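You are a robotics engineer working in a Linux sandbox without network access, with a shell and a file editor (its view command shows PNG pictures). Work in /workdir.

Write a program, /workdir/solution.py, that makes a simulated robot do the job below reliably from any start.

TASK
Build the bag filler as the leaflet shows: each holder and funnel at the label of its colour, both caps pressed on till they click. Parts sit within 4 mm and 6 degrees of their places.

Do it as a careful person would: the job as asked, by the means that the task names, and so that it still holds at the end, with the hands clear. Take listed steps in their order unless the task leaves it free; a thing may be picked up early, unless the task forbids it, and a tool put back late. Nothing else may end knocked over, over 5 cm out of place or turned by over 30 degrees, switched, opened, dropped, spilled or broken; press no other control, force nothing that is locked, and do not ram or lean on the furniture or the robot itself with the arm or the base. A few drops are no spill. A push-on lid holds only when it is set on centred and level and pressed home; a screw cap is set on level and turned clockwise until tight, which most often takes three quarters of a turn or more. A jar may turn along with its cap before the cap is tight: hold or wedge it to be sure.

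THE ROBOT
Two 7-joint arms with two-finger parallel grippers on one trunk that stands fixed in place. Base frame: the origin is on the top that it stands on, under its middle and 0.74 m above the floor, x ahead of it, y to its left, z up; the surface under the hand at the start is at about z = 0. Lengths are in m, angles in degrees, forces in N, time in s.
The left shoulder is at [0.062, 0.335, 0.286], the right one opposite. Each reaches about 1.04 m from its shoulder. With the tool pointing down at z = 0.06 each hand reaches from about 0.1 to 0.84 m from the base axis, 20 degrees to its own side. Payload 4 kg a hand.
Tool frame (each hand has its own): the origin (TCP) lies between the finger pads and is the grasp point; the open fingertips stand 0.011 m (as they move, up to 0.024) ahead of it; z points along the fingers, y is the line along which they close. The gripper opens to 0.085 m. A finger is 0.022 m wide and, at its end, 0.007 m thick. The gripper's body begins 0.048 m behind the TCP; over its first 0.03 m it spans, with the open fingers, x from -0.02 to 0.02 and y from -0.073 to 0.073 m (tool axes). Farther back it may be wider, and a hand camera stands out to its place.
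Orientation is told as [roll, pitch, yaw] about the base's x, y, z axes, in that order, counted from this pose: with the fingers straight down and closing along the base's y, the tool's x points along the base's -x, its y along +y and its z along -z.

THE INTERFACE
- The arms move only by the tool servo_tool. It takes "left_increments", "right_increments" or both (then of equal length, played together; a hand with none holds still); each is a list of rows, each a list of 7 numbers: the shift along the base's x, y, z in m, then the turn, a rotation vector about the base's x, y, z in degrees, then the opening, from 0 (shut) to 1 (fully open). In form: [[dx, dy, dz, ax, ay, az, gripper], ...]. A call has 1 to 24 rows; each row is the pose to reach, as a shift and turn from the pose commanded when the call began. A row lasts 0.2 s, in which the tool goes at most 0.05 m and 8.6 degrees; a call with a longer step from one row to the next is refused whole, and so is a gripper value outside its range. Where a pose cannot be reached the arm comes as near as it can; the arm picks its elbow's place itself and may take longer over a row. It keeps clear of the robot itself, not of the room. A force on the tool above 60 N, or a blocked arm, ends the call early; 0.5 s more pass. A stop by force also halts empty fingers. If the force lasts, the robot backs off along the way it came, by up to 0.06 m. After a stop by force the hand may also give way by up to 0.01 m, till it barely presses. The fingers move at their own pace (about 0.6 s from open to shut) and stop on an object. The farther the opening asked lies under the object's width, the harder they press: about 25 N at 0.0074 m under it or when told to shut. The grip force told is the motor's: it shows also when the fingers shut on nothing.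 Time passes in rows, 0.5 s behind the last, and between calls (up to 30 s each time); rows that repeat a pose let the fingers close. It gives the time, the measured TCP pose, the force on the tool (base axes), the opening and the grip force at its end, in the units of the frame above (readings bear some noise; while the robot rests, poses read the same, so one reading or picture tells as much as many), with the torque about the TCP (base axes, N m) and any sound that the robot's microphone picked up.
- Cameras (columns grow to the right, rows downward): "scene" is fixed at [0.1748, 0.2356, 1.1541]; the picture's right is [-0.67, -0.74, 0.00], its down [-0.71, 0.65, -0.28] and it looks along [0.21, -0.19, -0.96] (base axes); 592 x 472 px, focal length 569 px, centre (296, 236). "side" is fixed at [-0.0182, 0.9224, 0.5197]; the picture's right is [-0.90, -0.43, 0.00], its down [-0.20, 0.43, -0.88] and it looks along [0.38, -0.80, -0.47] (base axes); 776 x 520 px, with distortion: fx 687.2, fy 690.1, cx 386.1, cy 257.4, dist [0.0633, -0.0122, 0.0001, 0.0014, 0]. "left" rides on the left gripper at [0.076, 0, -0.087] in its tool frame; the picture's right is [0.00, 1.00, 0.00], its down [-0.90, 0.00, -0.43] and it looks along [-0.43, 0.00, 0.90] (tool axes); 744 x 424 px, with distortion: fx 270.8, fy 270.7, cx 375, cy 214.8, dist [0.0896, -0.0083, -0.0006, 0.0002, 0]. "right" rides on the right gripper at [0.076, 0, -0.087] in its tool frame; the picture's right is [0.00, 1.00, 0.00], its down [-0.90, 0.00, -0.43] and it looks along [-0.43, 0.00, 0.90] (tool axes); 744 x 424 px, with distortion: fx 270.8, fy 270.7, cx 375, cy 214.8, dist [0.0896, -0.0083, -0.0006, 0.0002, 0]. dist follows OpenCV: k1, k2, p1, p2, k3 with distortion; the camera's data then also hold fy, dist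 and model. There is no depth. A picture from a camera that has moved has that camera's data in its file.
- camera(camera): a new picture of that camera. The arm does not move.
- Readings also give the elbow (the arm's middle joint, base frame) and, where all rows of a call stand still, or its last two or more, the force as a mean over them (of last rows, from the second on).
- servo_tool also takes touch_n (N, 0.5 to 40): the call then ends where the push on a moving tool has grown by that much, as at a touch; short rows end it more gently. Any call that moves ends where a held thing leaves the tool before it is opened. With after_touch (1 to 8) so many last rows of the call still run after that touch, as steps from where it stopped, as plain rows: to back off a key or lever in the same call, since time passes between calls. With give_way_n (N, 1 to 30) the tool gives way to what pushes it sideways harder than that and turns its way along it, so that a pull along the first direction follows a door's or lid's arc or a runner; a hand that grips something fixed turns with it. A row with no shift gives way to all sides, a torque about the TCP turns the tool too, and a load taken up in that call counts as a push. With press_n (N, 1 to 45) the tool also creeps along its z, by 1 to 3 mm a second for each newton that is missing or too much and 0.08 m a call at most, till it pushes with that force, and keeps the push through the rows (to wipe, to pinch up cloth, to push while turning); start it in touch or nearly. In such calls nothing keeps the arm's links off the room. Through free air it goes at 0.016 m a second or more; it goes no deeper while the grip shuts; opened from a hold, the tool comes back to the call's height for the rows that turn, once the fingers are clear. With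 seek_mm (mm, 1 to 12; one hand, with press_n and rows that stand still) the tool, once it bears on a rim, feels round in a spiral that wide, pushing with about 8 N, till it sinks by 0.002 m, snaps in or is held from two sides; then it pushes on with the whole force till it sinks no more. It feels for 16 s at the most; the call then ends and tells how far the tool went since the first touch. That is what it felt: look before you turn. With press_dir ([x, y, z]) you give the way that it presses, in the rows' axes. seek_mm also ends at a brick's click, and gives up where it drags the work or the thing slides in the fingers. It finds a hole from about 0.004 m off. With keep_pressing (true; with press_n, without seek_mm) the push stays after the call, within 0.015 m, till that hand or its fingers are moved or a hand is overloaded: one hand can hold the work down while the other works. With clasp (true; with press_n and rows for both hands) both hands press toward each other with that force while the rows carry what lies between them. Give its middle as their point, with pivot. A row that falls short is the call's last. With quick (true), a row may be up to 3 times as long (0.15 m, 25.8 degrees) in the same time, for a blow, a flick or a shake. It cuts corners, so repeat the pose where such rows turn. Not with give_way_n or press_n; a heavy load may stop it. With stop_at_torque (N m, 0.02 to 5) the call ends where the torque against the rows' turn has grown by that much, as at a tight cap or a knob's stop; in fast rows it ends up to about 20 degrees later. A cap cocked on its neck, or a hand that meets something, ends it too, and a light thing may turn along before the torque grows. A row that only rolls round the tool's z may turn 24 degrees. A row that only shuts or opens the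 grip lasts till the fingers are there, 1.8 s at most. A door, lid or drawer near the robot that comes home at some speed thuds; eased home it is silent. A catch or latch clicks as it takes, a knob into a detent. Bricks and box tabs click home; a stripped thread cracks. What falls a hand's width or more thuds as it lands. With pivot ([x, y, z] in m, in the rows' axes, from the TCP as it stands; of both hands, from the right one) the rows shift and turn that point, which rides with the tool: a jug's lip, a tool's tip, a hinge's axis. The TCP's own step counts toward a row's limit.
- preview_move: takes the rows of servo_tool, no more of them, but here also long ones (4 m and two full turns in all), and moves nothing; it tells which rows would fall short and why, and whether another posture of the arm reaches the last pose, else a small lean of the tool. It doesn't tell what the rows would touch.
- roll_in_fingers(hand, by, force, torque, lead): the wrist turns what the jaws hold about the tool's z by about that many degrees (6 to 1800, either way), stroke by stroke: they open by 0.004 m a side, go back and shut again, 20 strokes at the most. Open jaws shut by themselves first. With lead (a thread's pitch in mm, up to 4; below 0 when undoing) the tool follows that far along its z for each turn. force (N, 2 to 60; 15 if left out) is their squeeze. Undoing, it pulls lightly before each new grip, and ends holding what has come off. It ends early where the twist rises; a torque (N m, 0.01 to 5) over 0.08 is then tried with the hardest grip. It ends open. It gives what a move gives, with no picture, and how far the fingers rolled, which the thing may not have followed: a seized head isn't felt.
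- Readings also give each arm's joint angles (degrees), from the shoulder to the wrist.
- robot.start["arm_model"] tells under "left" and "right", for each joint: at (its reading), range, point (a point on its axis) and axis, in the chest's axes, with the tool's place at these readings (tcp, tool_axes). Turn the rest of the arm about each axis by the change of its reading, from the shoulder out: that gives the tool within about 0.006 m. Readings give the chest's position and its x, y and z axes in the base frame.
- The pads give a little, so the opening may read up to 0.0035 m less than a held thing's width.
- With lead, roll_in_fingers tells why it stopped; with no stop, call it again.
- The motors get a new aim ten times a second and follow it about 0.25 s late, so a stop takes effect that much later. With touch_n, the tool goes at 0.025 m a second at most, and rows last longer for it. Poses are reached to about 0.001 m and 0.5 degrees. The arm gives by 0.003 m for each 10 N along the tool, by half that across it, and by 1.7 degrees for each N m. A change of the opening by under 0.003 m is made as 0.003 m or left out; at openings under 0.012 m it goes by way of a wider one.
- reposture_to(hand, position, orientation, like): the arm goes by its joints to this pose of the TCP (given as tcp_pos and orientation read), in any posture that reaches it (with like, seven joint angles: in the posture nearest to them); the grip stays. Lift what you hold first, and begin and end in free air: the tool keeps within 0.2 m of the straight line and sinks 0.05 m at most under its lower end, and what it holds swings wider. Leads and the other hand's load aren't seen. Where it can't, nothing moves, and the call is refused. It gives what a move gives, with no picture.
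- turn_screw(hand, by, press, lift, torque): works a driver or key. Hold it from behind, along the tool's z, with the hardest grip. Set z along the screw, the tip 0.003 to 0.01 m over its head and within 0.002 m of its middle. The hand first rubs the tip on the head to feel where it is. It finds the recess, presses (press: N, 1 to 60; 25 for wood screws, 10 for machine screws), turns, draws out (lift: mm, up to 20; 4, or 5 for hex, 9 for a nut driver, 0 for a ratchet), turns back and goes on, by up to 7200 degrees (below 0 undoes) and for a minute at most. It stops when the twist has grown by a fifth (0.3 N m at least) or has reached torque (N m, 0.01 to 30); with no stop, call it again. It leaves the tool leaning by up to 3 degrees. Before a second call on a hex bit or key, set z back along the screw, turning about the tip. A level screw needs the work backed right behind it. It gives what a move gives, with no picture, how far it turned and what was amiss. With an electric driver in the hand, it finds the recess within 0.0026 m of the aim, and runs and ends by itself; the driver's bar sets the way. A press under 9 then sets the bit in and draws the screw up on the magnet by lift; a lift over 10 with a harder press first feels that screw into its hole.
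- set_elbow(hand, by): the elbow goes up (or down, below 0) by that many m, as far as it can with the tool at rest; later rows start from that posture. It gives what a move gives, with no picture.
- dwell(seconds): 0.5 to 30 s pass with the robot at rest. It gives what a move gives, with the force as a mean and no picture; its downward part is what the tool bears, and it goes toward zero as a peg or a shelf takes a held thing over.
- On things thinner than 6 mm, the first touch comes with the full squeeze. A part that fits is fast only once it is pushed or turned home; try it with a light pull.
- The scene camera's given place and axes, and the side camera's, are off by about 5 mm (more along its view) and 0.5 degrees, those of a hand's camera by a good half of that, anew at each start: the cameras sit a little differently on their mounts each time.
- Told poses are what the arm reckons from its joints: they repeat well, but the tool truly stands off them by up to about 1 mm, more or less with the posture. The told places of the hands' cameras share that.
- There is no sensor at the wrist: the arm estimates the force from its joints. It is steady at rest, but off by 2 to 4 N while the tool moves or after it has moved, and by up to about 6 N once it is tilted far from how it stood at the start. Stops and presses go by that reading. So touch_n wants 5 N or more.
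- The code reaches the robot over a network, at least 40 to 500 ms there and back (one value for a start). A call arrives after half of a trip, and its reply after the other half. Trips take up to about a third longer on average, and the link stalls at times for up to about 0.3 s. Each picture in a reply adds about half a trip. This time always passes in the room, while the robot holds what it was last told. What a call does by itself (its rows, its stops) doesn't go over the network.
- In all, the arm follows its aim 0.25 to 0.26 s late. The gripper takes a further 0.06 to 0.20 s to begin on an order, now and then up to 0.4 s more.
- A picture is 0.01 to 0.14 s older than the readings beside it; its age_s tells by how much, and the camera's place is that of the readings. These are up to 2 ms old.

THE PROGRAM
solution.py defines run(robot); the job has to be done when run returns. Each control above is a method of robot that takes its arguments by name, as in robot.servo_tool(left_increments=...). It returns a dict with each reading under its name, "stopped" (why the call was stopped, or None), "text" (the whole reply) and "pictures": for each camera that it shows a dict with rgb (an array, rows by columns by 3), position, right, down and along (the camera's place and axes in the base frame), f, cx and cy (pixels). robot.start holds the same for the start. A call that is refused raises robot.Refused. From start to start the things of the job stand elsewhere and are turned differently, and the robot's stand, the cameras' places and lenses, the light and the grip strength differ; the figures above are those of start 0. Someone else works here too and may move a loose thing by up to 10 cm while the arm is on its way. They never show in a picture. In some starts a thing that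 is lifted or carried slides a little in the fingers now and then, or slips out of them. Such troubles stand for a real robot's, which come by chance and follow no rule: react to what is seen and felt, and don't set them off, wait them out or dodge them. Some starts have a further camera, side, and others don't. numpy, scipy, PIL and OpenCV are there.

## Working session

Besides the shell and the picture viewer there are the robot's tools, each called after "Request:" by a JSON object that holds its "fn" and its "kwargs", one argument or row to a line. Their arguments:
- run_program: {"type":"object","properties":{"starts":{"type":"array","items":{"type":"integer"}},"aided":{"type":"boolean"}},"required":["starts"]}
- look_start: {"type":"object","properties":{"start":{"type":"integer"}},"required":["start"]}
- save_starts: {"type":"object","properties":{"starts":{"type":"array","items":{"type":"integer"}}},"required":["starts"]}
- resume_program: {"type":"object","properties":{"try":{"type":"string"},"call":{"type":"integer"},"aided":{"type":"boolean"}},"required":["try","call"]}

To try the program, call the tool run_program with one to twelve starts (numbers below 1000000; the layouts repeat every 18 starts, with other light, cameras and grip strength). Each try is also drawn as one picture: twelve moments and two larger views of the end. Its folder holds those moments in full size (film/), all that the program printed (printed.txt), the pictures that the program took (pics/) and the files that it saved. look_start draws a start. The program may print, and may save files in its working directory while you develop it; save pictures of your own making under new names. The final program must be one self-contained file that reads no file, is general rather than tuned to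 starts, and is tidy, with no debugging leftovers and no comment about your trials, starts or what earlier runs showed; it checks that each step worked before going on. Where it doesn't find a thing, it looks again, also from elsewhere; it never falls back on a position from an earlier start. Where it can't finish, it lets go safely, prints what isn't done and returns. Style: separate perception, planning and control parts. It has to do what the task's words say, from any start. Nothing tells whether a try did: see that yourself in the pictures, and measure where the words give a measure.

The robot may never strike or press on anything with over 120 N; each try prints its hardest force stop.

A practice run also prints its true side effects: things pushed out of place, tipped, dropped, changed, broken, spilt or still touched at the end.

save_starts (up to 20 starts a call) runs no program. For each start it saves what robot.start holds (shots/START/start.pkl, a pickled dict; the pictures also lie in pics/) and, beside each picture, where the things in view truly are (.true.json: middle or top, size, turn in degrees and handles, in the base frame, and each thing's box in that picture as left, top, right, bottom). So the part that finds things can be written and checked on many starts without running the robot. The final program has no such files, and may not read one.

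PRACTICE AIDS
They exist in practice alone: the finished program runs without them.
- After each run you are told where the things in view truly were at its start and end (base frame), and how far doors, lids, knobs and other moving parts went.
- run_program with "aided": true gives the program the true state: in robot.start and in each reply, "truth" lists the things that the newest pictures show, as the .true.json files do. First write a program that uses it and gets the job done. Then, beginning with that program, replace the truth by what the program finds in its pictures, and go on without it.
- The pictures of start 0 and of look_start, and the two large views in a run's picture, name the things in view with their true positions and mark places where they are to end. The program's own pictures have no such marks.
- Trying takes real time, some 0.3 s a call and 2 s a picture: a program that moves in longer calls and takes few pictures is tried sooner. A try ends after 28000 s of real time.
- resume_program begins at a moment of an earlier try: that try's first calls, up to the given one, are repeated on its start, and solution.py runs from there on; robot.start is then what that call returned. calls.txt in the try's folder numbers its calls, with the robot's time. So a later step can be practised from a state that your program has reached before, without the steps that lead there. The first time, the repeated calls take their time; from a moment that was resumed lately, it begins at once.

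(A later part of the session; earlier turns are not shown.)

```bash
cd /workdir && cat src/28_find.py
```

```text
# ======================================================================================================
# Perception: finding things
# ======================================================================================================

TABLE_XS, TABLE_YS = np.arange(-0.06, 0.74, 0.004), np.arange(-0.72, 0.96, 0.004)
ANY_HEIGHTS, SIGHT = np.arange(0.015, 0.2, 0.014), 0.5
LIKELY, SURE = 0.42, 0.6


def nearest_views(views, point, count, size=0.03):
    """The views that show the place best: near ones, the newest first among equals, from differing sides."""
    probes = point + size * np.array([X, -X, Y, -Y, 0 * Z])
    rays = np.reshape([view.eye - point for view in views], (-1, 3))
    merits = np.array([view.lookup(view.open_pixels, probes)[1].mean() for view in views]) ** 2
    distances = np.linalg.norm(rays, axis=1)
    merits *= (distances < SIGHT + size) / np.maximum(distances, 0.15) ** 2 * np.linspace(0.95, 1, len(views))
    chosen = []
    while len(chosen) < count and merits.max(initial=0) > 1:
        best = np.argmax(merits)
        chosen.append(views[best])
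        merits *= 1 - np.exp((unit(rays) @ unit(rays[best]) - 1) / 0.03) * 0.8
        merits[best] = 0
    return chosen


def peaks(scores, spacing, least):
    """Indices of the local maxima, the highest first."""
    tops = np.argwhere((scores == ndimage.maximum_filter(scores, spacing)) & (scores > least))
    return [tuple(index) for index in tops[np.argsort(-scores[tuple(tops.T)])]]


def edge_evidence(thing, views, others=()):
    """How much of the thing's edges the views bear out, and how much they should show."""
    earned = possible = 0.0
    for sighting in sightings(thing, views, others):
        weights = np.where(sighting.rim, 1, 0.4) * min(1, 200 / len(sighting)) ** 0.5
        earned, possible = earned + weights @ sighting.agreement(), possible + weights.sum()
    return earned, possible


def in_sight(points, view, thing, others):
    """Which of a thing's points the view shows, past the gripper and the other things."""
    shown = sample(view.open_pixels, view.project(points)) > 0
    for other in others:
        shown &= other is thing or other.kind in BOARDS or ~other.hides(view.eye, points)
    return shown


def material_share(thing, views, others=()):
    """How much of the thing shows its material, from 0 to 1. In a shadow, white may show as black."""
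    core, shares = carry(thing.pose, thing.shape.core), []
    for view in views:
        values = view.material_at(thing.colour, core)[0]
        values += view.material_at("black", core)[0] if thing.colour == "white" else 0
        shares += list(values[in_sight(core, view, thing, others)])
    return np.sum(shares) / (len(shares) + 1)


def mouth_evidence(thing, views, others=()):
    """Above zero where the views show the thing's open end as patchy, below zero where it is as even as a wall."""
    mouth, evidence = carry(thing.pose, thing.kind.mouth), 0.0
    for view in views:
        shown = in_sight(mouth, view, thing, others)
        if shown.mean() > 0.5:
            facing = unit(view.eye - mouth.mean(0)) @ unit(mouth.mean(0) - thing.middle)
            patchiness = np.log(view.lookup(view.rgb, mouth[shown])[0].max(1) + 8.0).std()
            evidence += ramp(facing, 0.25, 0.6) * (patchiness - 0.3)
    return evidence


def support(thing, views, others=(), known=False):
    """How well the views bear the thing out, from 0 to 1, by its edges and its material.
    For a thing that is known to be about there, clear edges make up for a material that the light has changed."""
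    earned, possible = edge_evidence(thing, views, others)
    share = earned / (possible + 3)
    material = ramp(material_share(thing, views, others), 0, 0.3) if thing.colour else 1
    return max(share * material, (share - 0.2) * known)


def merit(thing, views, others=(), upright_first=False):
    """How many edges the thing explains, less a toll for all that it should show."""
    earned, possible = edge_evidence(thing, views, others)
    return earned * (1 + upright_first * np.interp(thing.pose[2, 2], (-1, 0, 1), (-0.12, 0, 0.04))) - 0.35 * possible


def likeliest(things, views, others=(), upright_first=False):
    return max(things, key=lambda thing: merit(thing, views, others, upright_first))


def right_way_round(thing, views, belief, others):
    """The thing itself, or the thing flipped if the views show its open end elsewhere."""
    if not thing.kind.flips:
        return thing
    ways = [thing] + [fit(way, views, belief, others) for way in thing.flipped()]
    return max(ways, key=lambda way: merit(way, views, others) + 200 * mouth_evidence(way, views, others) + 8 * (way is thing))


def flat_guesses(kind, height, views, count=3):
    """Poses at which the outline of a flat thing's top, at that height, lies on edges; the best first."""
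    ground = ground_grid(TABLE_XS, TABLE_YS, height)
    evidence, counts = np.zeros((DIRECTIONS, *ground.shape[:2]), np.float32), np.full(ground.shape[:2], 0.3, np.float32)
    for view in views:
        pixels = view.project(ground)
        shown = (sample(view.open_pixels, pixels) > 0) & (np.linalg.norm(ground - view.eye, axis=2) < SIGHT)
        along_x, along_y = (slope[shown] for slope in np.gradient(pixels, axis=(0, 1)))
        for index, angle in enumerate(np.pi * np.arange(DIRECTIONS) / DIRECTIONS):
            normals = (np.cos(angle) * along_y - np.sin(angle) * along_x)[:, ::-1] * [1, -1]
            evidence[index][shown] += layer_values(view, direction_of(normals), pixels[shown])
        counts += shown
    border = int(np.linalg.norm(kind.shape.high[:2]) / 0.004) + 2
    evidence = np.pad((evidence / counts).astype(np.uint16), ((0, 0), (border, border), (border, border)))
    top = kind.shape.bodies[0].rings[-1, 0]
    rim = np.flatnonzero((np.abs(kind.shape.points[:, 2] - top) < 1e-4) & (kind.shape.printed | kind.shape.creased))
    rim, yaws = rim[::len(rim) // 120 + 1], np.arange(0, kind.period, 1.5)
    scores = np.zeros((len(yaws), *counts.shape), np.uint16)
    for score, yaw in zip(scores, yaws):
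        cells = np.round(carry(turn(Z, yaw), kind.shape.points[rim]) / 0.004).astype(int) + border
        for (row, column, _), index in zip(cells, direction_of(carry(turn(Z, yaw + 90), kind.shape.tangents[rim]))):
            score += evidence[index, row:row + len(TABLE_XS), column:column + len(TABLE_YS)]
    best = scores.max(0)
    return [shift(TABLE_XS[row], TABLE_YS[column], height - top) @ turn(Z, yaws[scores[:, row, column].argmax()])
            for row, column in peaks(best, 9, 0.6 * best.max())[:count]]


def layer_values(view, layers, pixels):
    """For each pixel place, the value in its own layer of the view."""
    rows, columns = view.rgb.shape[:2]
    stacked = np.stack([pixels[..., 0], np.clip(pixels[..., 1], 0, rows - 1) + layers * rows], -1)
    return sample(view.layers.reshape(-1, columns), stacked)


def unexplained_pixels(view, known):
    """A mask of the pixels that show neither the gripper nor a known thing that stands up from the table."""
    mask = view.open_pixels.copy()
    for thing in known:
        pixels = view.project(carry(thing.pose, thing.shape.points[::3]))
        pixels = pixels[view.framed(pixels, -150)]
        if thing.kind not in (*BOARDS, BASE, DECK) and len(pixels) > 2:
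            cv2.fillConvexPoly(mask, cv2.convexHull(pixels.astype(np.int32)), 0)
    return cv2.erode(mask, np.ones((3, 3)))


def material_places(kind, material, heights, views, known, room):
    """Places where the views agree on the material and no known thing accounts for it; the best first."""
    found, masks = [], [unexplained_pixels(view, known) for view in views]
    for height in heights:
        ground = ground_grid(TABLE_XS, TABLE_YS, height)
        sums, counts = np.zeros(ground.shape[:2]), np.full(ground.shape[:2], 0.5)
        for view, mask in zip(views, masks):
            pixels = view.project(ground)
            shown = (sample(mask, pixels) > 0) & (np.linalg.norm(ground - view.eye, axis=2) < SIGHT)
            sums += sample(view.layers[DIRECTIONS + MATERIALS.index(material)], pixels) / 255 * shown
            counts += shown
        shares = ramp(sums / counts, 0.2, 1) * room.has_table_at(ground)
        spread = np.clip(kind.shape.high[0] / 0.007, 1.5, 3)
        scores = ndimage.gaussian_filter(shares, spread) - 0.8 * ndimage.gaussian_filter(shares, 4 * spread)
        found += [(scores[index], ground[index]) for index in peaks(scores, 7, 0.04)]
    places = []
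    for _, place in sorted(found, key=itemgetter(0), reverse=True):
        if all(np.linalg.norm((place - other) * [1, 1, 0.25]) > 0.018 for other in places):
            places.append(place)
    return places


def accounts_for(thing, place):
    """Whether the place lies in the thing or, if that is the leaflet, behind it."""
    local = carry(inverse(thing.pose), place)
    if thing.kind is LEAFLET:
        local[2] = max(local[2], 0)
    return thing.kind not in BOARDS and (np.abs(local - thing.shape.middle) < np.ptp(thing.shape.corners, axis=0) / 2 + 0.004).all()


def scan(thing, views, shifts):
    """The best of the shifts for a thing whose turn is about right, and its score."""
    scores, weight = np.zeros(len(shifts)), 0.3
    core = carry(thing.pose, thing.shape.core[::2])
    for sighting in sightings(thing, views, gap=5.0, least=5):
        view, normals = sighting.view, sighting.in_picture()[1]
        places, layers = carry(sighting.thing.pose, sighting.points), direction_of(normals)
        weights = np.where(sighting.rim, 1, 0.4)
        weights /= weights.sum()
        if thing.colour:
            places = np.vstack([places, core])
            layers = np.r_[layers, [DIRECTIONS + MATERIALS.index(thing.colour)] * len(core)]
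            weights = np.r_[weights, [0.4 / len(core)] * len(core)]
        moved = view.project(places + 0.001 * np.vstack([np.zeros(3), np.eye(3)])[:, None]).astype(np.float32)
        pixels = moved[0] + np.tensordot(shifts.astype(np.float32) * 1000, moved[1:] - moved[0], 1)
        scores, weight = scores + layer_values(view, layers, pixels) @ weights / 255, weight + 1
    return scores.max() / weight, shift(*shifts[scores.argmax()]) @ thing.pose


def floor_heights(place, known):
    """The heights at which something near the place may stand: the table's, a board's, or either."""
    beyond = min([np.max(np.abs(carry(inverse(board.pose), place)[:2]) - board.shape.high[:2])
                  for board in known if board.kind in BOARDS], default=0.0)
    return [height for height, possible in ((0.0, beyond > -0.02), (BOARD_TOP, beyond < 0.03)) if possible]


def resting_guesses(kind, place, heights):
    """The poses in which a thing of the kind may rest with its middle or, lying long, either end over the place."""
    for tip in kind.tips:
        standing = abs(tip[2, 2]) > 0.9
        yaws = np.arange(0, kind.period or 1, 12) if standing else np.arange(0, 360, 15)
        offsets = (0,) if standing or kind.may_lean else (-0.02, 0.02)
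        for yaw, offset, height in itertools.product(yaws, offsets, heights):
            yield shift(place[0], place[1], height) @ turn(Z, yaw) @ shift(*offset * tip[:2, 2]) @ kind.shape.resting(tip)


def tumbled_guesses(kind, place):
    """Poses of a thing of the kind, turned in every way, with its middle or, if it is long, either end at the place."""
    for tilt, spin in itertools.product(range(0, 91 if kind.flips else 181, 18), range(0, kind.period or 1, 22)):
        yaws = np.linspace(0, 360, int(20 * np.sin(np.radians(tilt))) + 1, endpoint=False)
        for yaw, offset in itertools.product(yaws, (0,) if kind.may_lean else (-0.018, 0.018)):
            yield shift(*place) @ turn(Z, yaw) @ turn(Y, tilt) @ turn(Z, spin) @ shift(*offset * Z - kind.shape.middle)


def leaned(thing, views):
    """The thing, tipped step by step for as long as it then fits the views better."""
    shifts = cube_of_shifts(0.002, 0.002)
    score, pose = scan(thing, views, shifts)
    for degrees in (9, 9, 5):
        tipped = [thing.at(pose).turned(degrees * axis) for axis in np.vstack([np.eye(3), -np.eye(3)])]
        score, pose = max([(score, pose)] + [scan(other, views, shifts) for other in tipped], key=itemgetter(0))
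    return thing.at(pose)


def promising(things, views, shifts, count):
    """The best few of many guesses for one thing, each shifted to where it fits best, and each pointing its own way."""
    rough, chosen = sorted((scan(thing, views, shifts) for thing in things), key=itemgetter(0), reverse=True), []
    for score, pose in rough:
        if len(chosen) < count and score > max(0.75 * rough[0][0], 0.3) and all(
                angle_between(pose[:3, 2], other.pose[:3, 2]) > 25 for other in chosen):
            chosen.append(things[0].at(pose))
    return chosen


def resting_near(kind, colour, place, views, known, reach=0.024):
    """Poses in which the views may show a thing of that kind near the place, on the table or a board."""
    guesses = [Thing(kind, pose, colour) for pose in resting_guesses(kind, place, floor_heights(place, known))]
    things = promising(guesses, views[:4], square_of_shifts(X, Y, reach, 0.003), 6)
    things += [leaned(thing, views[:4]) for thing in things if kind.may_lean and thing.pose[2, 2] > -0.5]
    return [fit(thing, views, others=known) for thing in things]


def tumbled_near(kind, colour, place, views, known):
    """Poses in which the views may show a thing of that kind near the place, whatever holds it up."""
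    guesses = [Thing(kind, pose, colour) for pose in tumbled_guesses(kind, place)]
    things = [leaned(thing, views[:4]) for thing in promising(guesses, views[:4], cube_of_shifts(0.0175, 0.0035), 8)]
    return [fit(way, views, others=known, reaches=WIDE) for thing in things for way in (thing, *thing.flipped())]


def find_loose(kind, colour, count, views, known, room, anyhow=False):
    """Up to that many things of a kind that are not among the known ones; if asked, also ones that have tumbled."""
    found = []
    searches = [(resting_near, kind.seen_at, 4 * count + 3), (tumbled_near, ANY_HEIGHTS, 3)]
    for poses_near, heights, tries in searches[:1 + anyhow]:
        for place in material_places(kind, colour, heights, views, known, room):
            sure = [thing for score, thing in found if score > SURE]
            if len(sure) >= count or not tries:
                break
            if not any(accounts_for(thing, place) for thing in known + sure):
                tries, near = tries - 1, nearest_views(views, place, 6)
                things = near and poses_near(kind, colour, place, near, known + sure)
                thing = things and likeliest(things, near, known + sure, upright_first=True)
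                if thing and room.has_table_at(thing.middle) \
                        and not any(accounts_for(other, thing.middle) for other in known + sure):
                    found.append((support(thing, near, known + sure), thing))
                    thing.doubted = found[-1][0] < SURE or poses_near is tumbled_near
    things = []
    for score, thing in sorted(found, key=itemgetter(0), reverse=True):
        if score > LIKELY and not any(accounts_for(other, thing.middle) for other in things):
            things.append(thing)
    return things[:count]


def find_leaflet(views, room):
    """The leaflet, which leans against the back wall."""
    leaning = turn(Z, -90) @ LEAFLET.shape.resting(LEAFLET.tips[0])
    shifts, things = square_of_shifts(X, Y, 0.015, 0.003), []
    for y in np.arange(-0.2, 0.45, 0.025):
        thing = Thing(LEAFLET, shift(room.back - 0.1, y) @ leaning)
        things.append(thing.at(scan(thing, views, shifts)[1]))
    return fit(likeliest(things, views), views, FLAT)


def label_colours(base, views):
    """The colours of the base's labels, in the order of its stations, and how clearly they show, from 0 to 1."""
    patch = square_of_shifts(3 * X, Y, 0.008, 0.002)
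    points = carry(base.pose, [label.middle + label.rings[0, 0] * Z + patch for label in LABELS])
    shares = {}
    for colour in COLOURS:
        values, shown = np.array([view.material_at(colour, points) for view in views]).swapaxes(0, 1)
        shares[colour] = (values * shown).sum((0, 2)) / (shown.sum((0, 2)) + 1)
    return max(((np.mean([shares[colour][station] for station, colour in enumerate(order)]), order)
                for order in itertools.permutations(COLOURS)), key=itemgetter(0))


def find_base(views):
    """The base, told from other outlines by its labels; None if it doesn't show."""
    guesses = [Thing(BASE, pose @ turn(Z, yaw)) for pose in flat_guesses(BASE, 0.026, views) for yaw in (0, 180)]
    clearness = [label_colours(guess, views)[0] for guess in guesses]
    if max(clearness, default=0) < 0.3:
        return None
    pose = fit(guesses[np.argmax(clearness)], views, FLAT, reaches=WIDE).pose
    return Thing(BASE, shift(*pose[:2, 3]) @ turn(Z, heading(pose[:, 0])))


def find_boards(views, known):
    """The boards on which the parts are laid out. Their outlines are alike, so they are chosen as a pair."""
    guesses = [[fit(Thing(kind, pose), views, FLAT, known) for pose in flat_guesses(kind, BOARD_TOP, views, 5)]
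               for kind in BOARDS]
    merits = {board: merit(board, views, known) for board in itertools.chain(*guesses)}
    pairs = [(a, b) for a, b in itertools.product(*guesses) if np.linalg.norm(a.middle - b.middle) > 0.25]
    return max(pairs, key=lambda pair: merits[pair[0]] + merits[pair[1]], default=())


def straight_edges(view):
    """The long straight edges in a view, each as the pair of rays to its ends."""
    intrinsics = np.column_stack([np.diag([*view.focal, 0])[:, :2], [*view.centre, 1]])
    grey = cv2.undistort(cv2.cvtColor(view.rgb, cv2.COLOR_RGB2GRAY), intrinsics, np.asarray(view.lens))
    found = cv2.createLineSegmentDetector().detect(grey)[0]
    ends = np.reshape([] if found is None else found, (-1, 2, 2))
    ends = ends[np.linalg.norm(ends[:, 0] - ends[:, 1], axis=1) > 50]
    return np.insert((ends - view.centre) / view.focal, 2, 1, axis=2) @ view.pose[:3, :3].T


def crossed_edges(views):
    """The lines in the room, as pairs of ends, where a straight edge of one view may be one of another."""
    lines, edges = [np.zeros((0, 2, 3))], {view: straight_edges(view) for view in views}
    for first, second in itertools.permutations(views, 2):
        planes = unit(np.cross(edges[second][:, 0], edges[second][:, 1]))
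        slopes = np.einsum("aei,bi->abe", edges[first], planes)
        depths = (planes @ (second.eye - first.eye))[:, None] / np.where(slopes == 0, 1e-9, slopes)
        ends = first.eye + depths[..., None] * edges[first][:, None]
        near = np.linalg.norm(ends[:, :, None] - np.array([first.eye, second.eye])[:, None], axis=-1) < SIGHT
        lines.append(ends[((np.abs(slopes) > 0.1) & (depths > 0) & (np.abs(ends[..., 2] - 0.08) < 0.085) & near.all(2)).all(2)])
    return np.vstack(lines)


def unexplained_lines(views, known, room, count):
    """Long straight edges in the room that the views agree on and no known thing accounts for; the best first."""
    lines = crossed_edges(views)
    lines = lines[(np.abs(np.linalg.norm(lines[:, 1] - lines[:, 0], axis=1) - 0.19) < 0.13) & room.has_table_at(lines.mean(1))]
    points = np.linspace(lines[:, 0], lines[:, 1], 12, axis=1)
    depths = np.max([thing.shape.depth(carry(inverse(thing.pose), points)) for thing in known], axis=0)
    points = points[(depths > -0.002).mean(1) < 0.4]
    lengths = np.linalg.norm(points[:, -1] - points[:, 0], axis=1)
    sums, counts = np.zeros(len(points)), np.full(len(points), 18.0)
    for view in views:
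        pixels = view.project(points)
        shown = (sample(view.open_pixels, pixels) > 0) & (np.linalg.norm(points - view.eye, axis=2) < SIGHT)
        normals = np.gradient(pixels, axis=1)[..., ::-1] * [1, -1]
        sums, counts = sums + (layer_values(view, direction_of(normals), pixels) * shown).sum(1), counts + shown.sum(1)
    chosen = []
    for line in points[np.argsort(-sums / counts * lengths ** 0.25)[:400]]:
        if len(chosen) < count and all(np.linalg.norm(np.cross(line - other[0], unit(other[-1] - other[0])), axis=1).max() > 0.012
                                       for other in chosen):
            chosen.append(line)
    return chosen


def decks_along(line, views):
    """The poses that fit the views best for a deck that has one of its long upper edges on the line."""
    along = unit(line[-1] - line[0])
    across = unit(np.cross(Z, along))
    on_line = frame(along, across, np.cross(along, across), line.mean(0))
    play = max(DECK.shape.high[0] - np.linalg.norm(line[-1] - line[0]) / 2, 0) + 0.006
    guesses = [Thing(DECK, on_line @ turn(X, roll) @ shift(slide, side * DECK.shape.high[1], -DECK.shape.high[2]))
               for side in (-1, 1) for roll in range(-84, 85, 12) for slide in np.arange(-play + 0.02, play + 0.02, 0.04)]
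    shifts = np.arange(-0.02, 0.021, 0.002)[:, None] * along
    return [Thing(DECK, pose) for _, pose in sorted((scan(guess, views, shifts) for guess in guesses), key=itemgetter(0))[-2:]]


def find_deck(views, known, room, anyhow=False):
    """The deck, on its risers or wherever else it lies flat or, if asked, leans; None if it doesn't show."""
    def near(deck):
        return nearest_views(views, deck.middle, 6, 0.1)

    def best(guesses):
        decks = [fit(deck, near(deck), others=known, reaches=WIDE) for deck in guesses]
        decks = [deck for deck in decks if support(deck, near(deck), known) > LIKELY and room.has_table_at(deck.middle)
                 and not any(accounts_for(thing, deck.middle) for thing in known)]
        return sorted(decks, key=lambda deck: merit(deck, near(deck), known))[-1:]

    decks = best(Thing(DECK, pose) for height in (0.026, 0.018, 0.01, 0.036) for pose in flat_guesses(DECK, height, views))
    if anyhow and not any(support(deck, near(deck), known) > SURE for deck in decks):
        decks = best(decks + [deck for line in unexplained_lines(views, known, room, 8)
                              for deck in decks_along(line, nearest_views(views, line.mean(0), 3, 0.1))])
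        for deck in decks:
            deck.doubted = True
    return next(iter(decks), None)


def landmark_equations(thing, view, others, reach):
    """For a thing that the view shows well near its pose: its edges' misses in pixels, their weights, and how they
    depend on the thing's pose, on the camera's and on the joints' angles. None if it doesn't show well."""
    if np.linalg.norm(thing.middle - view.eye) > SIGHT or len(Sighting(view, thing, others)) < 40:
        return None
    seen = fit(thing.at(scan(thing, [view], square_of_shifts(X, Y, reach, 0.0015))[1]), [view], ROUGHLY_FLAT, others)
    if support(seen, [view], others) < 0.55:
        return None
    sighting = Sighting(view, seen, others)
    misses, weights, slopes, places = sighting.equations(2)
    _, (pivots,), (axes,) = view.calibration.arm.chain(view.posture)
    return (misses + (slopes * (places - carry(thing.pose, sighting.points))).sum(1),
            weights * min(1, 60 / len(sighting)) ** 0.5, moments(slopes, places, thing.pose[:3, 3]),
            -moments(slopes, places, view.eye) @ np.kron(np.eye(2), view.pose[:3, :3]),
            -np.column_stack([moments(slopes, places, pivot)[:, 3:] @ axis for pivot, axis in zip(pivots, axes)]))


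def stands_flat(thing):
    """Whether the thing stands upright on the table or a board."""
    return thing.pose[2, 2] > 0.9999 and min(abs(thing.pose[2, 3] - height) for height in (0, BOARD_TOP)) < 0.0002


def calibrate(things, views, reaches):
    """Moves the things and sets the arms' errors till all views, each a little off by itself, agree on the things."""
    arms = list(dict.fromkeys(view.calibration for view in views))
    rests = [thing.pose for thing in things]
    beliefs = {**{thing: FLAT if stands_flat(thing) else LOOSE for thing in things},
               **dict.fromkeys(arms, ARM_BELIEF), **dict.fromkeys(views, VIEW_BELIEF)}
    ends = np.cumsum([len(belief) for belief in beliefs.values()])
    spans = dict(zip(beliefs, map(slice, [0, *ends], ends)))
    for reach in reaches:
        offsets = [step_between(rest, thing.pose) for rest, thing in zip(rests, things)] + [arm.errors for arm in arms]
        matrix = block_diag(*beliefs.values())
        vector = -matrix @ np.concatenate([*offsets, np.zeros(6 * len(views))])
        for thing, view in itertools.product(things, views):
            equations = landmark_equations(thing, view, [other for other in things if other is not thing], reach)
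            if equations:
                misses, weights, by_thing, by_camera, by_joints = equations
                rows, columns = np.hstack([by_thing, by_camera, by_camera, by_joints]), \
                    np.r_[spans[thing], spans[view], spans[view.calibration]]
                matrix[np.ix_(columns, columns)] += (rows.T * weights) @ rows
                vector[columns] += (rows.T * weights) @ misses
        steps = np.linalg.solve(matrix, vector)
        for thing in things:
            thing.pose = nudged(thing.pose, steps[spans[thing]])
        for arm in arms:
            arm.errors = arm.errors + steps[spans[arm]]
        for view in views:
            view.correct()
```

```bash
cd /workdir && cat src/40_kin.py
```

```text
# ======================================================================================================
# Planning: the arm's kinematics and its room
# ======================================================================================================

HANDS = ("left", "right")
TOOL_DOWN = np.diag([-1.0, 1.0, -1.0, 1.0])
CAMERA_MOUNT = frame(Y, unit(np.array([-0.903, 0, -0.429])), unit(np.array([-0.429, 0, 0.903])), (0.076, 0, -0.087))
FULL_OPENING = 0.085
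UPPER_ARM, FOREARM, WRIST_TO_TCP = 0.4208, 0.3143, 0.3095
JOINT_LOW = np.array([-172, -123, -125, 10, -172, 5, -172])
JOINT_HIGH = np.array([172, 123, 125, 144, 172, 115, 172])
JOINT_RESERVE = np.array([6, 4, 6, 1.5, 6, 4, 6])
STEEPEST_SLOPE, DEEPEST_GRAZE = 2.0, -0.015
SWIVELS = (-75, -55, -40, -25, 0, 25, 40, 55, 75)


def fingertip_lead(opening):
    """How far the fingertips stand ahead of the TCP: the fingers swing on links as they close."""
    return np.sqrt(0.0575 ** 2 - (opening / 2 - 0.0057) ** 2) - 0.0328


def finger_spheres(opening):
    """The pads of both fingers as rows of x, y, z and radius in the tool frame."""
    tip, inner = fingertip_lead(opening), opening / 2
    return np.array([(x, side * (inner + radius), tip - back, radius)
                     for side in (-1, 1)
                     for back, radius in ((0.003, 0.0037), (0.011, 0.0045), (0.02, 0.0055), (0.031, 0.007))
                     for x in (radius - 0.0115, 0, 0.0115 - radius)])


def finger_corners(opening):
    return np.array([(x, side * (opening / 2 + out), fingertip_lead(opening), 0)
                     for side in (-1, 1) for out in (0, 0.007) for x in (-0.011, 0.011)])


def hand_spheres(opening):
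    """The gripper behind its pads, with the wrist and the cameras."""
    tip, inner = fingertip_lead(opening), opening / 2
    knuckle = 0.063 - 0.012 * (1 - opening / FULL_OPENING)
    links = [(inner + 0.009, tip - 0.045, 0.012), (inner + 0.022, tip - 0.052, 0.011),
             ((inner + 0.022 + knuckle) / 2, tip - 0.073, 0.012), (knuckle, tip - 0.094, 0.013),
             (inner / 2 + 0.011, tip / 2 - 0.063, 0.013), (0.035, -0.085, 0.018)]
    rows = [(x, side * y, z, radius) for y, z, radius in links for side in (-1, 1) for x in (-0.007, 0.007)]
    rows += [(0, 0, -0.087, 0.024), (0, 0, -0.11, 0.043), (0, 0, -0.145, 0.048), (0, 0, -0.185, 0.048),
             (0, 0, -0.225, 0.046), (0, 0, -0.265, 0.046),
             (0.082, 0, -0.098, 0.023), (0.052, 0, -0.112, 0.015), (-0.038, 0, -0.103, 0.022),
             (0.057, -0.027, -0.158, 0.026), (0.057, 0, -0.158, 0.026), (0.057, 0.027, -0.158, 0.026)]
    return np.array(rows)


def gripper_spheres(opening):
    return np.vstack([finger_spheres(opening), hand_spheres(opening)])


def spheres_at(poses, spheres):
    """The spheres' middles for each of the poses."""
    return spheres[:, :3] @ poses[:, :3, :3].transpose(0, 2, 1) + poses[:, None, :3, 3]


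def sphere_gaps(solids, poses, spheres):
    """For each pose, the least gap between the spheres and the solids."""
    return (distance_to(solids, spheres_at(np.asarray(poses), spheres)) - spheres[:, 3]).min(1)


class Kinematics:
    """One arm. Postures are rows of seven joint angles, as the robot reads them."""

    LINK_RADII = np.array([0.052, 0.052, 0.052, 0.055, 0.055, 0.05, 0.046, 0.045, 0.045, 0.045])

    def __init__(self, hand):
        side = 1 if hand == "left" else -1
        self.shoulder = np.array([0.06, 0.33 * side, 0.2859])
        self.signs = np.array([-side, 1, side, 1, side, 1, side])
        self.offsets = [self.shoulder, 0 * X, 0.0118 * side * Y, UPPER_ARM * Z, -0.0128 * side * Y,
                        FOREARM * Z, -0.0003 * side * Y]
        self.column = cylinder(0.05, (0, 0.33), *self.shoulder[:2])

    def chain(self, postures):
        """Tool poses, and a point on and the direction of each joint's axis."""
        angles = np.radians(np.atleast_2d(postures) * self.signs)
        count = len(angles)
        axes, place = np.tile(np.eye(3), (count, 1, 1)), np.zeros((count, 3))
        points, directions = np.zeros((2, count, 7, 3))
        for joint, offset in enumerate(self.offsets):
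            about, first, second = (1, 2, 0) if joint % 2 else (2, 0, 1)
            place = place + axes @ offset
            points[:, joint], directions[:, joint] = place, axes[:, :, about] * self.signs[joint]
            cos, sin = np.cos(angles[:, joint, None]), np.sin(angles[:, joint, None])
            a, b = axes[:, :, first].copy(), axes[:, :, second].copy()
            axes[:, :, first], axes[:, :, second] = cos * a + sin * b, cos * b - sin * a
        tools = np.tile(np.eye(4), (count, 1, 1))
        tools[:, :3, :3] = axes * [-1, -1, 1]
        tools[:, :3, 3] = place + WRIST_TO_TCP * axes[:, :, 2]
        return tools, points, directions

    def tool(self, posture):
        return self.chain(posture)[0][0]

    def links(self, postures):
        """Tool poses, and the middles of the spheres that cover the arm from the shoulder to the wrist."""
        tools, points, directions = self.chain(postures)
        shoulder, elbow, wrist = points[:, 1], points[:, 3], points[:, 5]
        spheres = [shoulder + share * (elbow - shoulder) for share in (0.25, 0.5, 0.75)]
        spheres += [elbow + side * directions[:, 3] for side in (-0.022, 0.022)]
        spheres += [elbow + share * (wrist - elbow) for share in (0.25, 0.5, 0.75)]
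        spheres += [wrist + side * directions[:, 5] for side in (-0.015, 0.015)]
        return tools, np.stack(spheres, 1)

    def follow(self, postures, goal, steps=6):
        """Where the arm ends when it takes the tool straight to the goal with the least joint motion."""
        postures = np.array(np.atleast_2d(postures), float)
        for left in list(range(steps, 0, -1)) + [1, 1, 1]:
            tools, points, directions = self.chain(postures)
            miss = np.hstack([goal[..., :3, 3] - tools[:, :3, 3], Rotation.from_matrix(
                goal[..., :3, :3] @ tools[:, :3, :3].transpose(0, 2, 1)).as_rotvec()])
            jacobian = np.concatenate([np.cross(directions, tools[:, None, :3, 3] - points), directions], 2)
            weights = np.linalg.solve(jacobian.transpose(0, 2, 1) @ jacobian + 1e-5 * np.eye(6), miss[..., None])
            postures += np.degrees(np.clip(jacobian @ weights / left, -0.5, 0.5))[..., 0]
        return postures, (np.linalg.norm(miss, axis=1) < 0.001) & in_range(postures)

    def track(self, posture, poses):
        """The postures in which the arm takes the tool through closely spaced poses, as far as it gets."""
        postures = []
        for pose in poses:
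            posture, good = self.follow(posture, pose, steps=1)
            if not good[0]:
                break
            postures.append(posture[0])
        return np.reshape(postures, (-1, 7))

    def postures(self, goal, swivels=SWIVELS):
        """Postures within the joints' ranges that put the tool at the goal, for some swivels of the elbow."""
        to_wrist = goal[:3, 3] - WRIST_TO_TCP * goal[:3, 2] - self.shoulder
        span = np.linalg.norm(to_wrist)
        if not 0.23 < span < 0.735:
            return np.zeros((0, 7))
        bend = np.arccos((span ** 2 - UPPER_ARM ** 2 - FOREARM ** 2) / (2 * UPPER_ARM * FOREARM))
        along = (span ** 2 + UPPER_ARM ** 2 - FOREARM ** 2) / (2 * span)
        aside = unit(np.cross(Z, to_wrist))
        above = np.cross(to_wrist / span, aside)
        guesses = []
        for swivel in np.radians(swivels):
            elbow = along * to_wrist / span + np.sqrt(UPPER_ARM ** 2 - along ** 2) * (
                np.cos(swivel) * above + np.sin(swivel) * aside)
            upper, fore = unit(elbow), unit(to_wrist - elbow)
            hinge = unit(np.cross(upper, fore))
            shoulder = np.column_stack([np.cross(hinge, upper), hinge, upper])
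            wrist = np.array([np.cross(hinge, fore), hinge, fore]) @ goal[:3, :3] * [-1, -1, 1]
            guesses += [np.r_[self._ball_angles(shoulder, flip), bend, self._ball_angles(wrist, 1)] for flip in (1, -1)]
        postures, good = self.follow(np.degrees(guesses) * self.signs, goal, steps=1)
        return postures[good & in_range(postures, JOINT_RESERVE)]

    def aimed(self, postures, directions):
        """The postures with their wrists bent so that the tool points along the directions."""
        straight = self.chain(postures * [1, 1, 1, 1, 0, 0, 0])[0][:, :3, :3] * [-1, -1, 1]
        x, y, z = np.einsum("nij,ni->jn", straight, unit(directions))
        wrists = np.degrees(np.column_stack([np.arctan2(y, x), np.arccos(np.clip(z, -1, 1))])) * self.signs[4:6]
        return np.hstack([postures[:, :4], wrists, postures[:, 6:]])

    @staticmethod
    def _ball_angles(axes, flip):
        return (np.arctan2(flip * axes[1, 2], flip * axes[0, 2]), flip * np.arccos(np.clip(axes[2, 2], -1, 1)),
                np.arctan2(flip * axes[2, 1], -flip * axes[2, 0]))

    def solids(self, posture):
        """The whole arm as an obstacle."""
        tools, middles = self.links(posture)
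        hand = gripper_spheres(FULL_OPENING)
        hand = hand[(hand[:, 3] > 0.02) | (hand[:, 0] == 0)]
        balls = list(zip(middles[0], self.LINK_RADII + 0.015)) + list(zip(carry(tools[0], hand[:, :3]), hand[:, 3] + 0.02))
        return [self.column] + [Solid(shift(*middle), (radius,) * 3, radius) for middle, radius in balls]


class Space:
    """What one arm, with the spheres that ride on its tool, has to keep clear of."""

    LINK_GAP, LEAST_LINK_GAP = 0.022, 0.006

    def __init__(self, arm, solids, riders, gap=0.018):
        self.arm, self.solids, self.riders, self.gap = arm, solids, riders, gap

    def link_gaps(self, postures):
        return (distance_to(self.solids, self.arm.links(postures)[1]) - self.arm.LINK_RADII).min(1)

    def rider_gaps(self, postures):
        """For each posture, the gap of each sphere that rides on the tool, also to the arm's own shoulder."""
        tools, middles = self.arm.links(postures)
        points = spheres_at(tools, self.riders)
        gaps = distance_to([*self.solids, self.arm.column], points, 0.08)
        for sphere in range(3):
            gaps = np.minimum(gaps, np.linalg.norm(points - middles[:, sphere, None], axis=2) - 0.06)
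        return gaps - self.riders[:, 3]

    def judge(self, postures):
        """Which postures of a run are free, and which will do: near a tight end, the run may be about as tight."""
        gone = 0.0003 * np.r_[0, np.cumsum(np.abs(np.diff(postures, axis=0)).max(1))][:, None]
        free, after_start, before_end = np.ones((3, len(postures)), bool)
        for gaps, wanted in ((self.link_gaps(postures)[:, None], self.LINK_GAP), (self.rider_gaps(postures), self.gap)):
            free &= gaps.min(1) > wanted
            for good, each in ((after_start, gaps[0] + gone - 0.002), (before_end, gaps[-1] + gone[-1] - gone - 0.002)):
                good &= (gaps > np.clip(each.min(1, keepdims=True), np.minimum(each, 0.004), wanted)).all(1)
        return free, after_start, before_end

    def clear_along(self, postures):
        _, after_start, before_end = self.judge(postures)
        return (after_start | before_end).all()

    def passable(self, start, end):
        return all(self.clear_along(joint_line(start, end, spacing)) for spacing in (10.0, 2.0))

    def lead_on(self, postures, onward, gap, reserve=1.0):
        """Which of the postures let the tool go on through the onward poses, with that gap and so many degrees to spare."""
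        good = self.link_gaps(postures) > gap
        for pose in onward:
            postures, reached = self.arm.follow(postures, pose)
            good &= reached & in_range(postures, reserve) & (self.link_gaps(postures) > gap)
        return good

    def postures(self, goal, onward=()):
        postures = self.arm.postures(goal)
        return postures[self.lead_on(postures, onward, self.LINK_GAP)] if len(postures) else postures

    def route(self, start, goal, onward=(), seed=0):
        """Closely spaced postures from start to a goal pose or a goal posture; None if none are found."""
        if np.ndim(goal) == 1:
            ends = np.array([goal], float)
        elif sphere_gaps(self.solids, [goal], self.riders)[0] < DEEPEST_GRAZE:
            return None
        else:
            line = pose_line(self.arm.tool(start), goal, 0.015, 3.0)
            run = self.arm.track(start, line)
            if len(run) == len(line) and self.lead_on(run[-1:], onward, self.LINK_GAP * 0.7)[0] \
                    and self.clear_along(np.vstack([start, run])):
                return run
            ends = self.postures(goal, onward)
        corners = len(ends) and self._search(start, ends, np.random.default_rng(seed))
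        return np.vstack([joint_line(a, b, 3.0)[1:] for a, b in itertools.pairwise(corners)]) if corners else None

    def _search(self, start, ends, chance, rounds=500):
        """The corners of a free path, found by growing paths from the start and from the ends till they meet."""
        nearest = ends[np.argmin(joint_travel(ends, start))]
        if self.passable(start, nearest):
            return [start, nearest]
        trees, found = ([[start]], [[end] for end in ends]), []
        for _ in range(rounds):
            own, other = sorted(trees, key=lambda tree: len(tree) * chance.uniform())
            first = self._grow(own, self._sample(*(tree[chance.integers(len(tree))][-1] for tree in (own, other)), chance))
            second = first and self._grow(other, first[-1])
            if second and np.allclose(first[-1], second[-1]):
                found.append(self._shortened((first + second[-2::-1])[::1 if own is trees[0] else -1], chance))
            if len(found) == 3:
                break
        return min(found, key=lambda path: joint_travel(np.array(path[1:]), path[:-1]).sum(), default=None)

    def _grow(self, tree, target):
        """Adds to the tree the path that ends nearest to the target, led on towards it for as long as that is free."""
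        path = tree[np.argmin(joint_travel(np.array([path[-1] for path in tree]), target))]
        line = joint_line(path[-1], target, 3.0)
        free, good, _ = self.judge(line)
        reached = np.flatnonzero(free & np.logical_and.accumulate(good))
        if len(reached) and reached[-1] >= min(3, len(line) - 1):
            tree.append([*path, line[reached[-1]]])
            return tree[-1]
        return None

    def _sample(self, near, far, chance, count=12):
        """A posture on the way from near to far or beside it, its tool much where theirs are; a free one if it can be."""
        share = chance.uniform() ** 2
        goal = nudged(self.arm.tool(near), share * step_between(self.arm.tool(near), self.arm.tool(far)))
        goals = np.array([nudged(goal, step) for step in chance.normal((0, 0, 0.03, 0, 0, 0), (0.06, 0.06, 0.04, 0.2, 0.2, 0.2), (count, 6))])
        postures = self.arm.follow(near + share * (far - near) + chance.normal(0, 30, (count, 7)), goals, steps=1)[0]
        postures = np.clip(postures, JOINT_LOW + 2 * JOINT_RESERVE, JOINT_HIGH - 2 * JOINT_RESERVE)
        return postures[np.argmax(self._free(postures))]

    def _free(self, postures):
        return self.judge(postures)[0]

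    def _shortened(self, corners, chance, cuts=20):
        """The path with free short cuts taken between chance points on it."""
        for _ in range(cuts if len(corners) > 2 else 0):
            first, last = np.sort(chance.choice(len(corners) - 1, 2, replace=False))
            start, end = (corners[index] + share * (corners[index + 1] - corners[index])
                          for index, share in zip((first, last), chance.uniform(size=2)))
            if self._free([start, end]).all() and self.passable(start, end):
                corners = [*corners[:first + 1], start, end, *corners[last + 1:]]
        for index in range(len(corners) - 2, 0, -1):
            if self.passable(corners[index - 1], corners[index + 1]):
                del corners[index]
        return corners

    def lowered(self, start, route):
        """The route with the tool kept as low as there is room for, so that a load has not far to fall."""
        postures = route = np.vstack([start, route])
        tools, rooms, free = self.arm.chain(route)[0], np.zeros(len(route)), np.ones(len(route), bool)
        free[[0, -1]] = False
        for depth in np.arange(0.008, 0.3, 0.008):
            postures, reached = self.arm.follow(postures, shift(z=-depth) @ tools, steps=1)
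            free &= reached & self._free(postures)
            rooms[free] = depth - 0.004
        gone = np.r_[0, np.cumsum(np.linalg.norm(np.diff(tools[:, :3, 3], axis=0), axis=1))]
        drops = (rooms + STEEPEST_SLOPE * np.abs(gone - gone[:, None])).min(1)
        for share in (1, 0.8, 0.5):
            postures, reached = self.arm.follow(route, np.array([shift(z=-share * drop) for drop in drops]) @ tools)
            run = np.vstack([joint_line(a, b, 3.0)[1:] for a, b in itertools.pairwise(postures)])
            if reached.all() and self.clear_along(np.vstack([start, run])):
                return run
        return route[1:]

    def safe_drift(self, posture, route):
        """How many of the route's tool poses the arm can run through while it picks its elbow itself."""
        run = self.arm.track(posture, self.arm.chain(route)[0])
        if not len(run):
            return 0
        planned = route[:len(run)]
        floor = np.minimum(self.link_gaps(planned) - 0.004, 2 * self.LEAST_LINK_GAP)
        good = (self.link_gaps(run) > floor) & (np.abs(run - planned).max(1) < 32)
        good &= self.rider_gaps((run + planned) / 2).min(1) > np.minimum(self.rider_gaps(planned).min(1), self.gap) - 0.008
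        return len(run) if good.all() else int(np.argmin(good))


def in_range(postures, reserve=0):
    return ((postures > JOINT_LOW + reserve) & (postures < JOINT_HIGH - reserve)).all(-1)


def joint_travel(a, b):
    return np.linalg.norm((a - b) * [1, 1, 1, 1, 0.7, 0.7, 0.5], axis=-1)


def joint_line(start, end, spacing):
    return np.linspace(start, end, int(np.abs(end - start).max() / spacing) + 2)


def pose_line(start, end, metres, degrees):
    """Poses after start, up to end, in equal steps no longer than given."""
    step = step_between(start, end)
    count = int(max(np.linalg.norm(step[:3]) / metres, np.degrees(np.linalg.norm(step[3:])) / degrees)) + 1
    return [nudged(start, step * (index + 1) / count) for index in range(count)]
```

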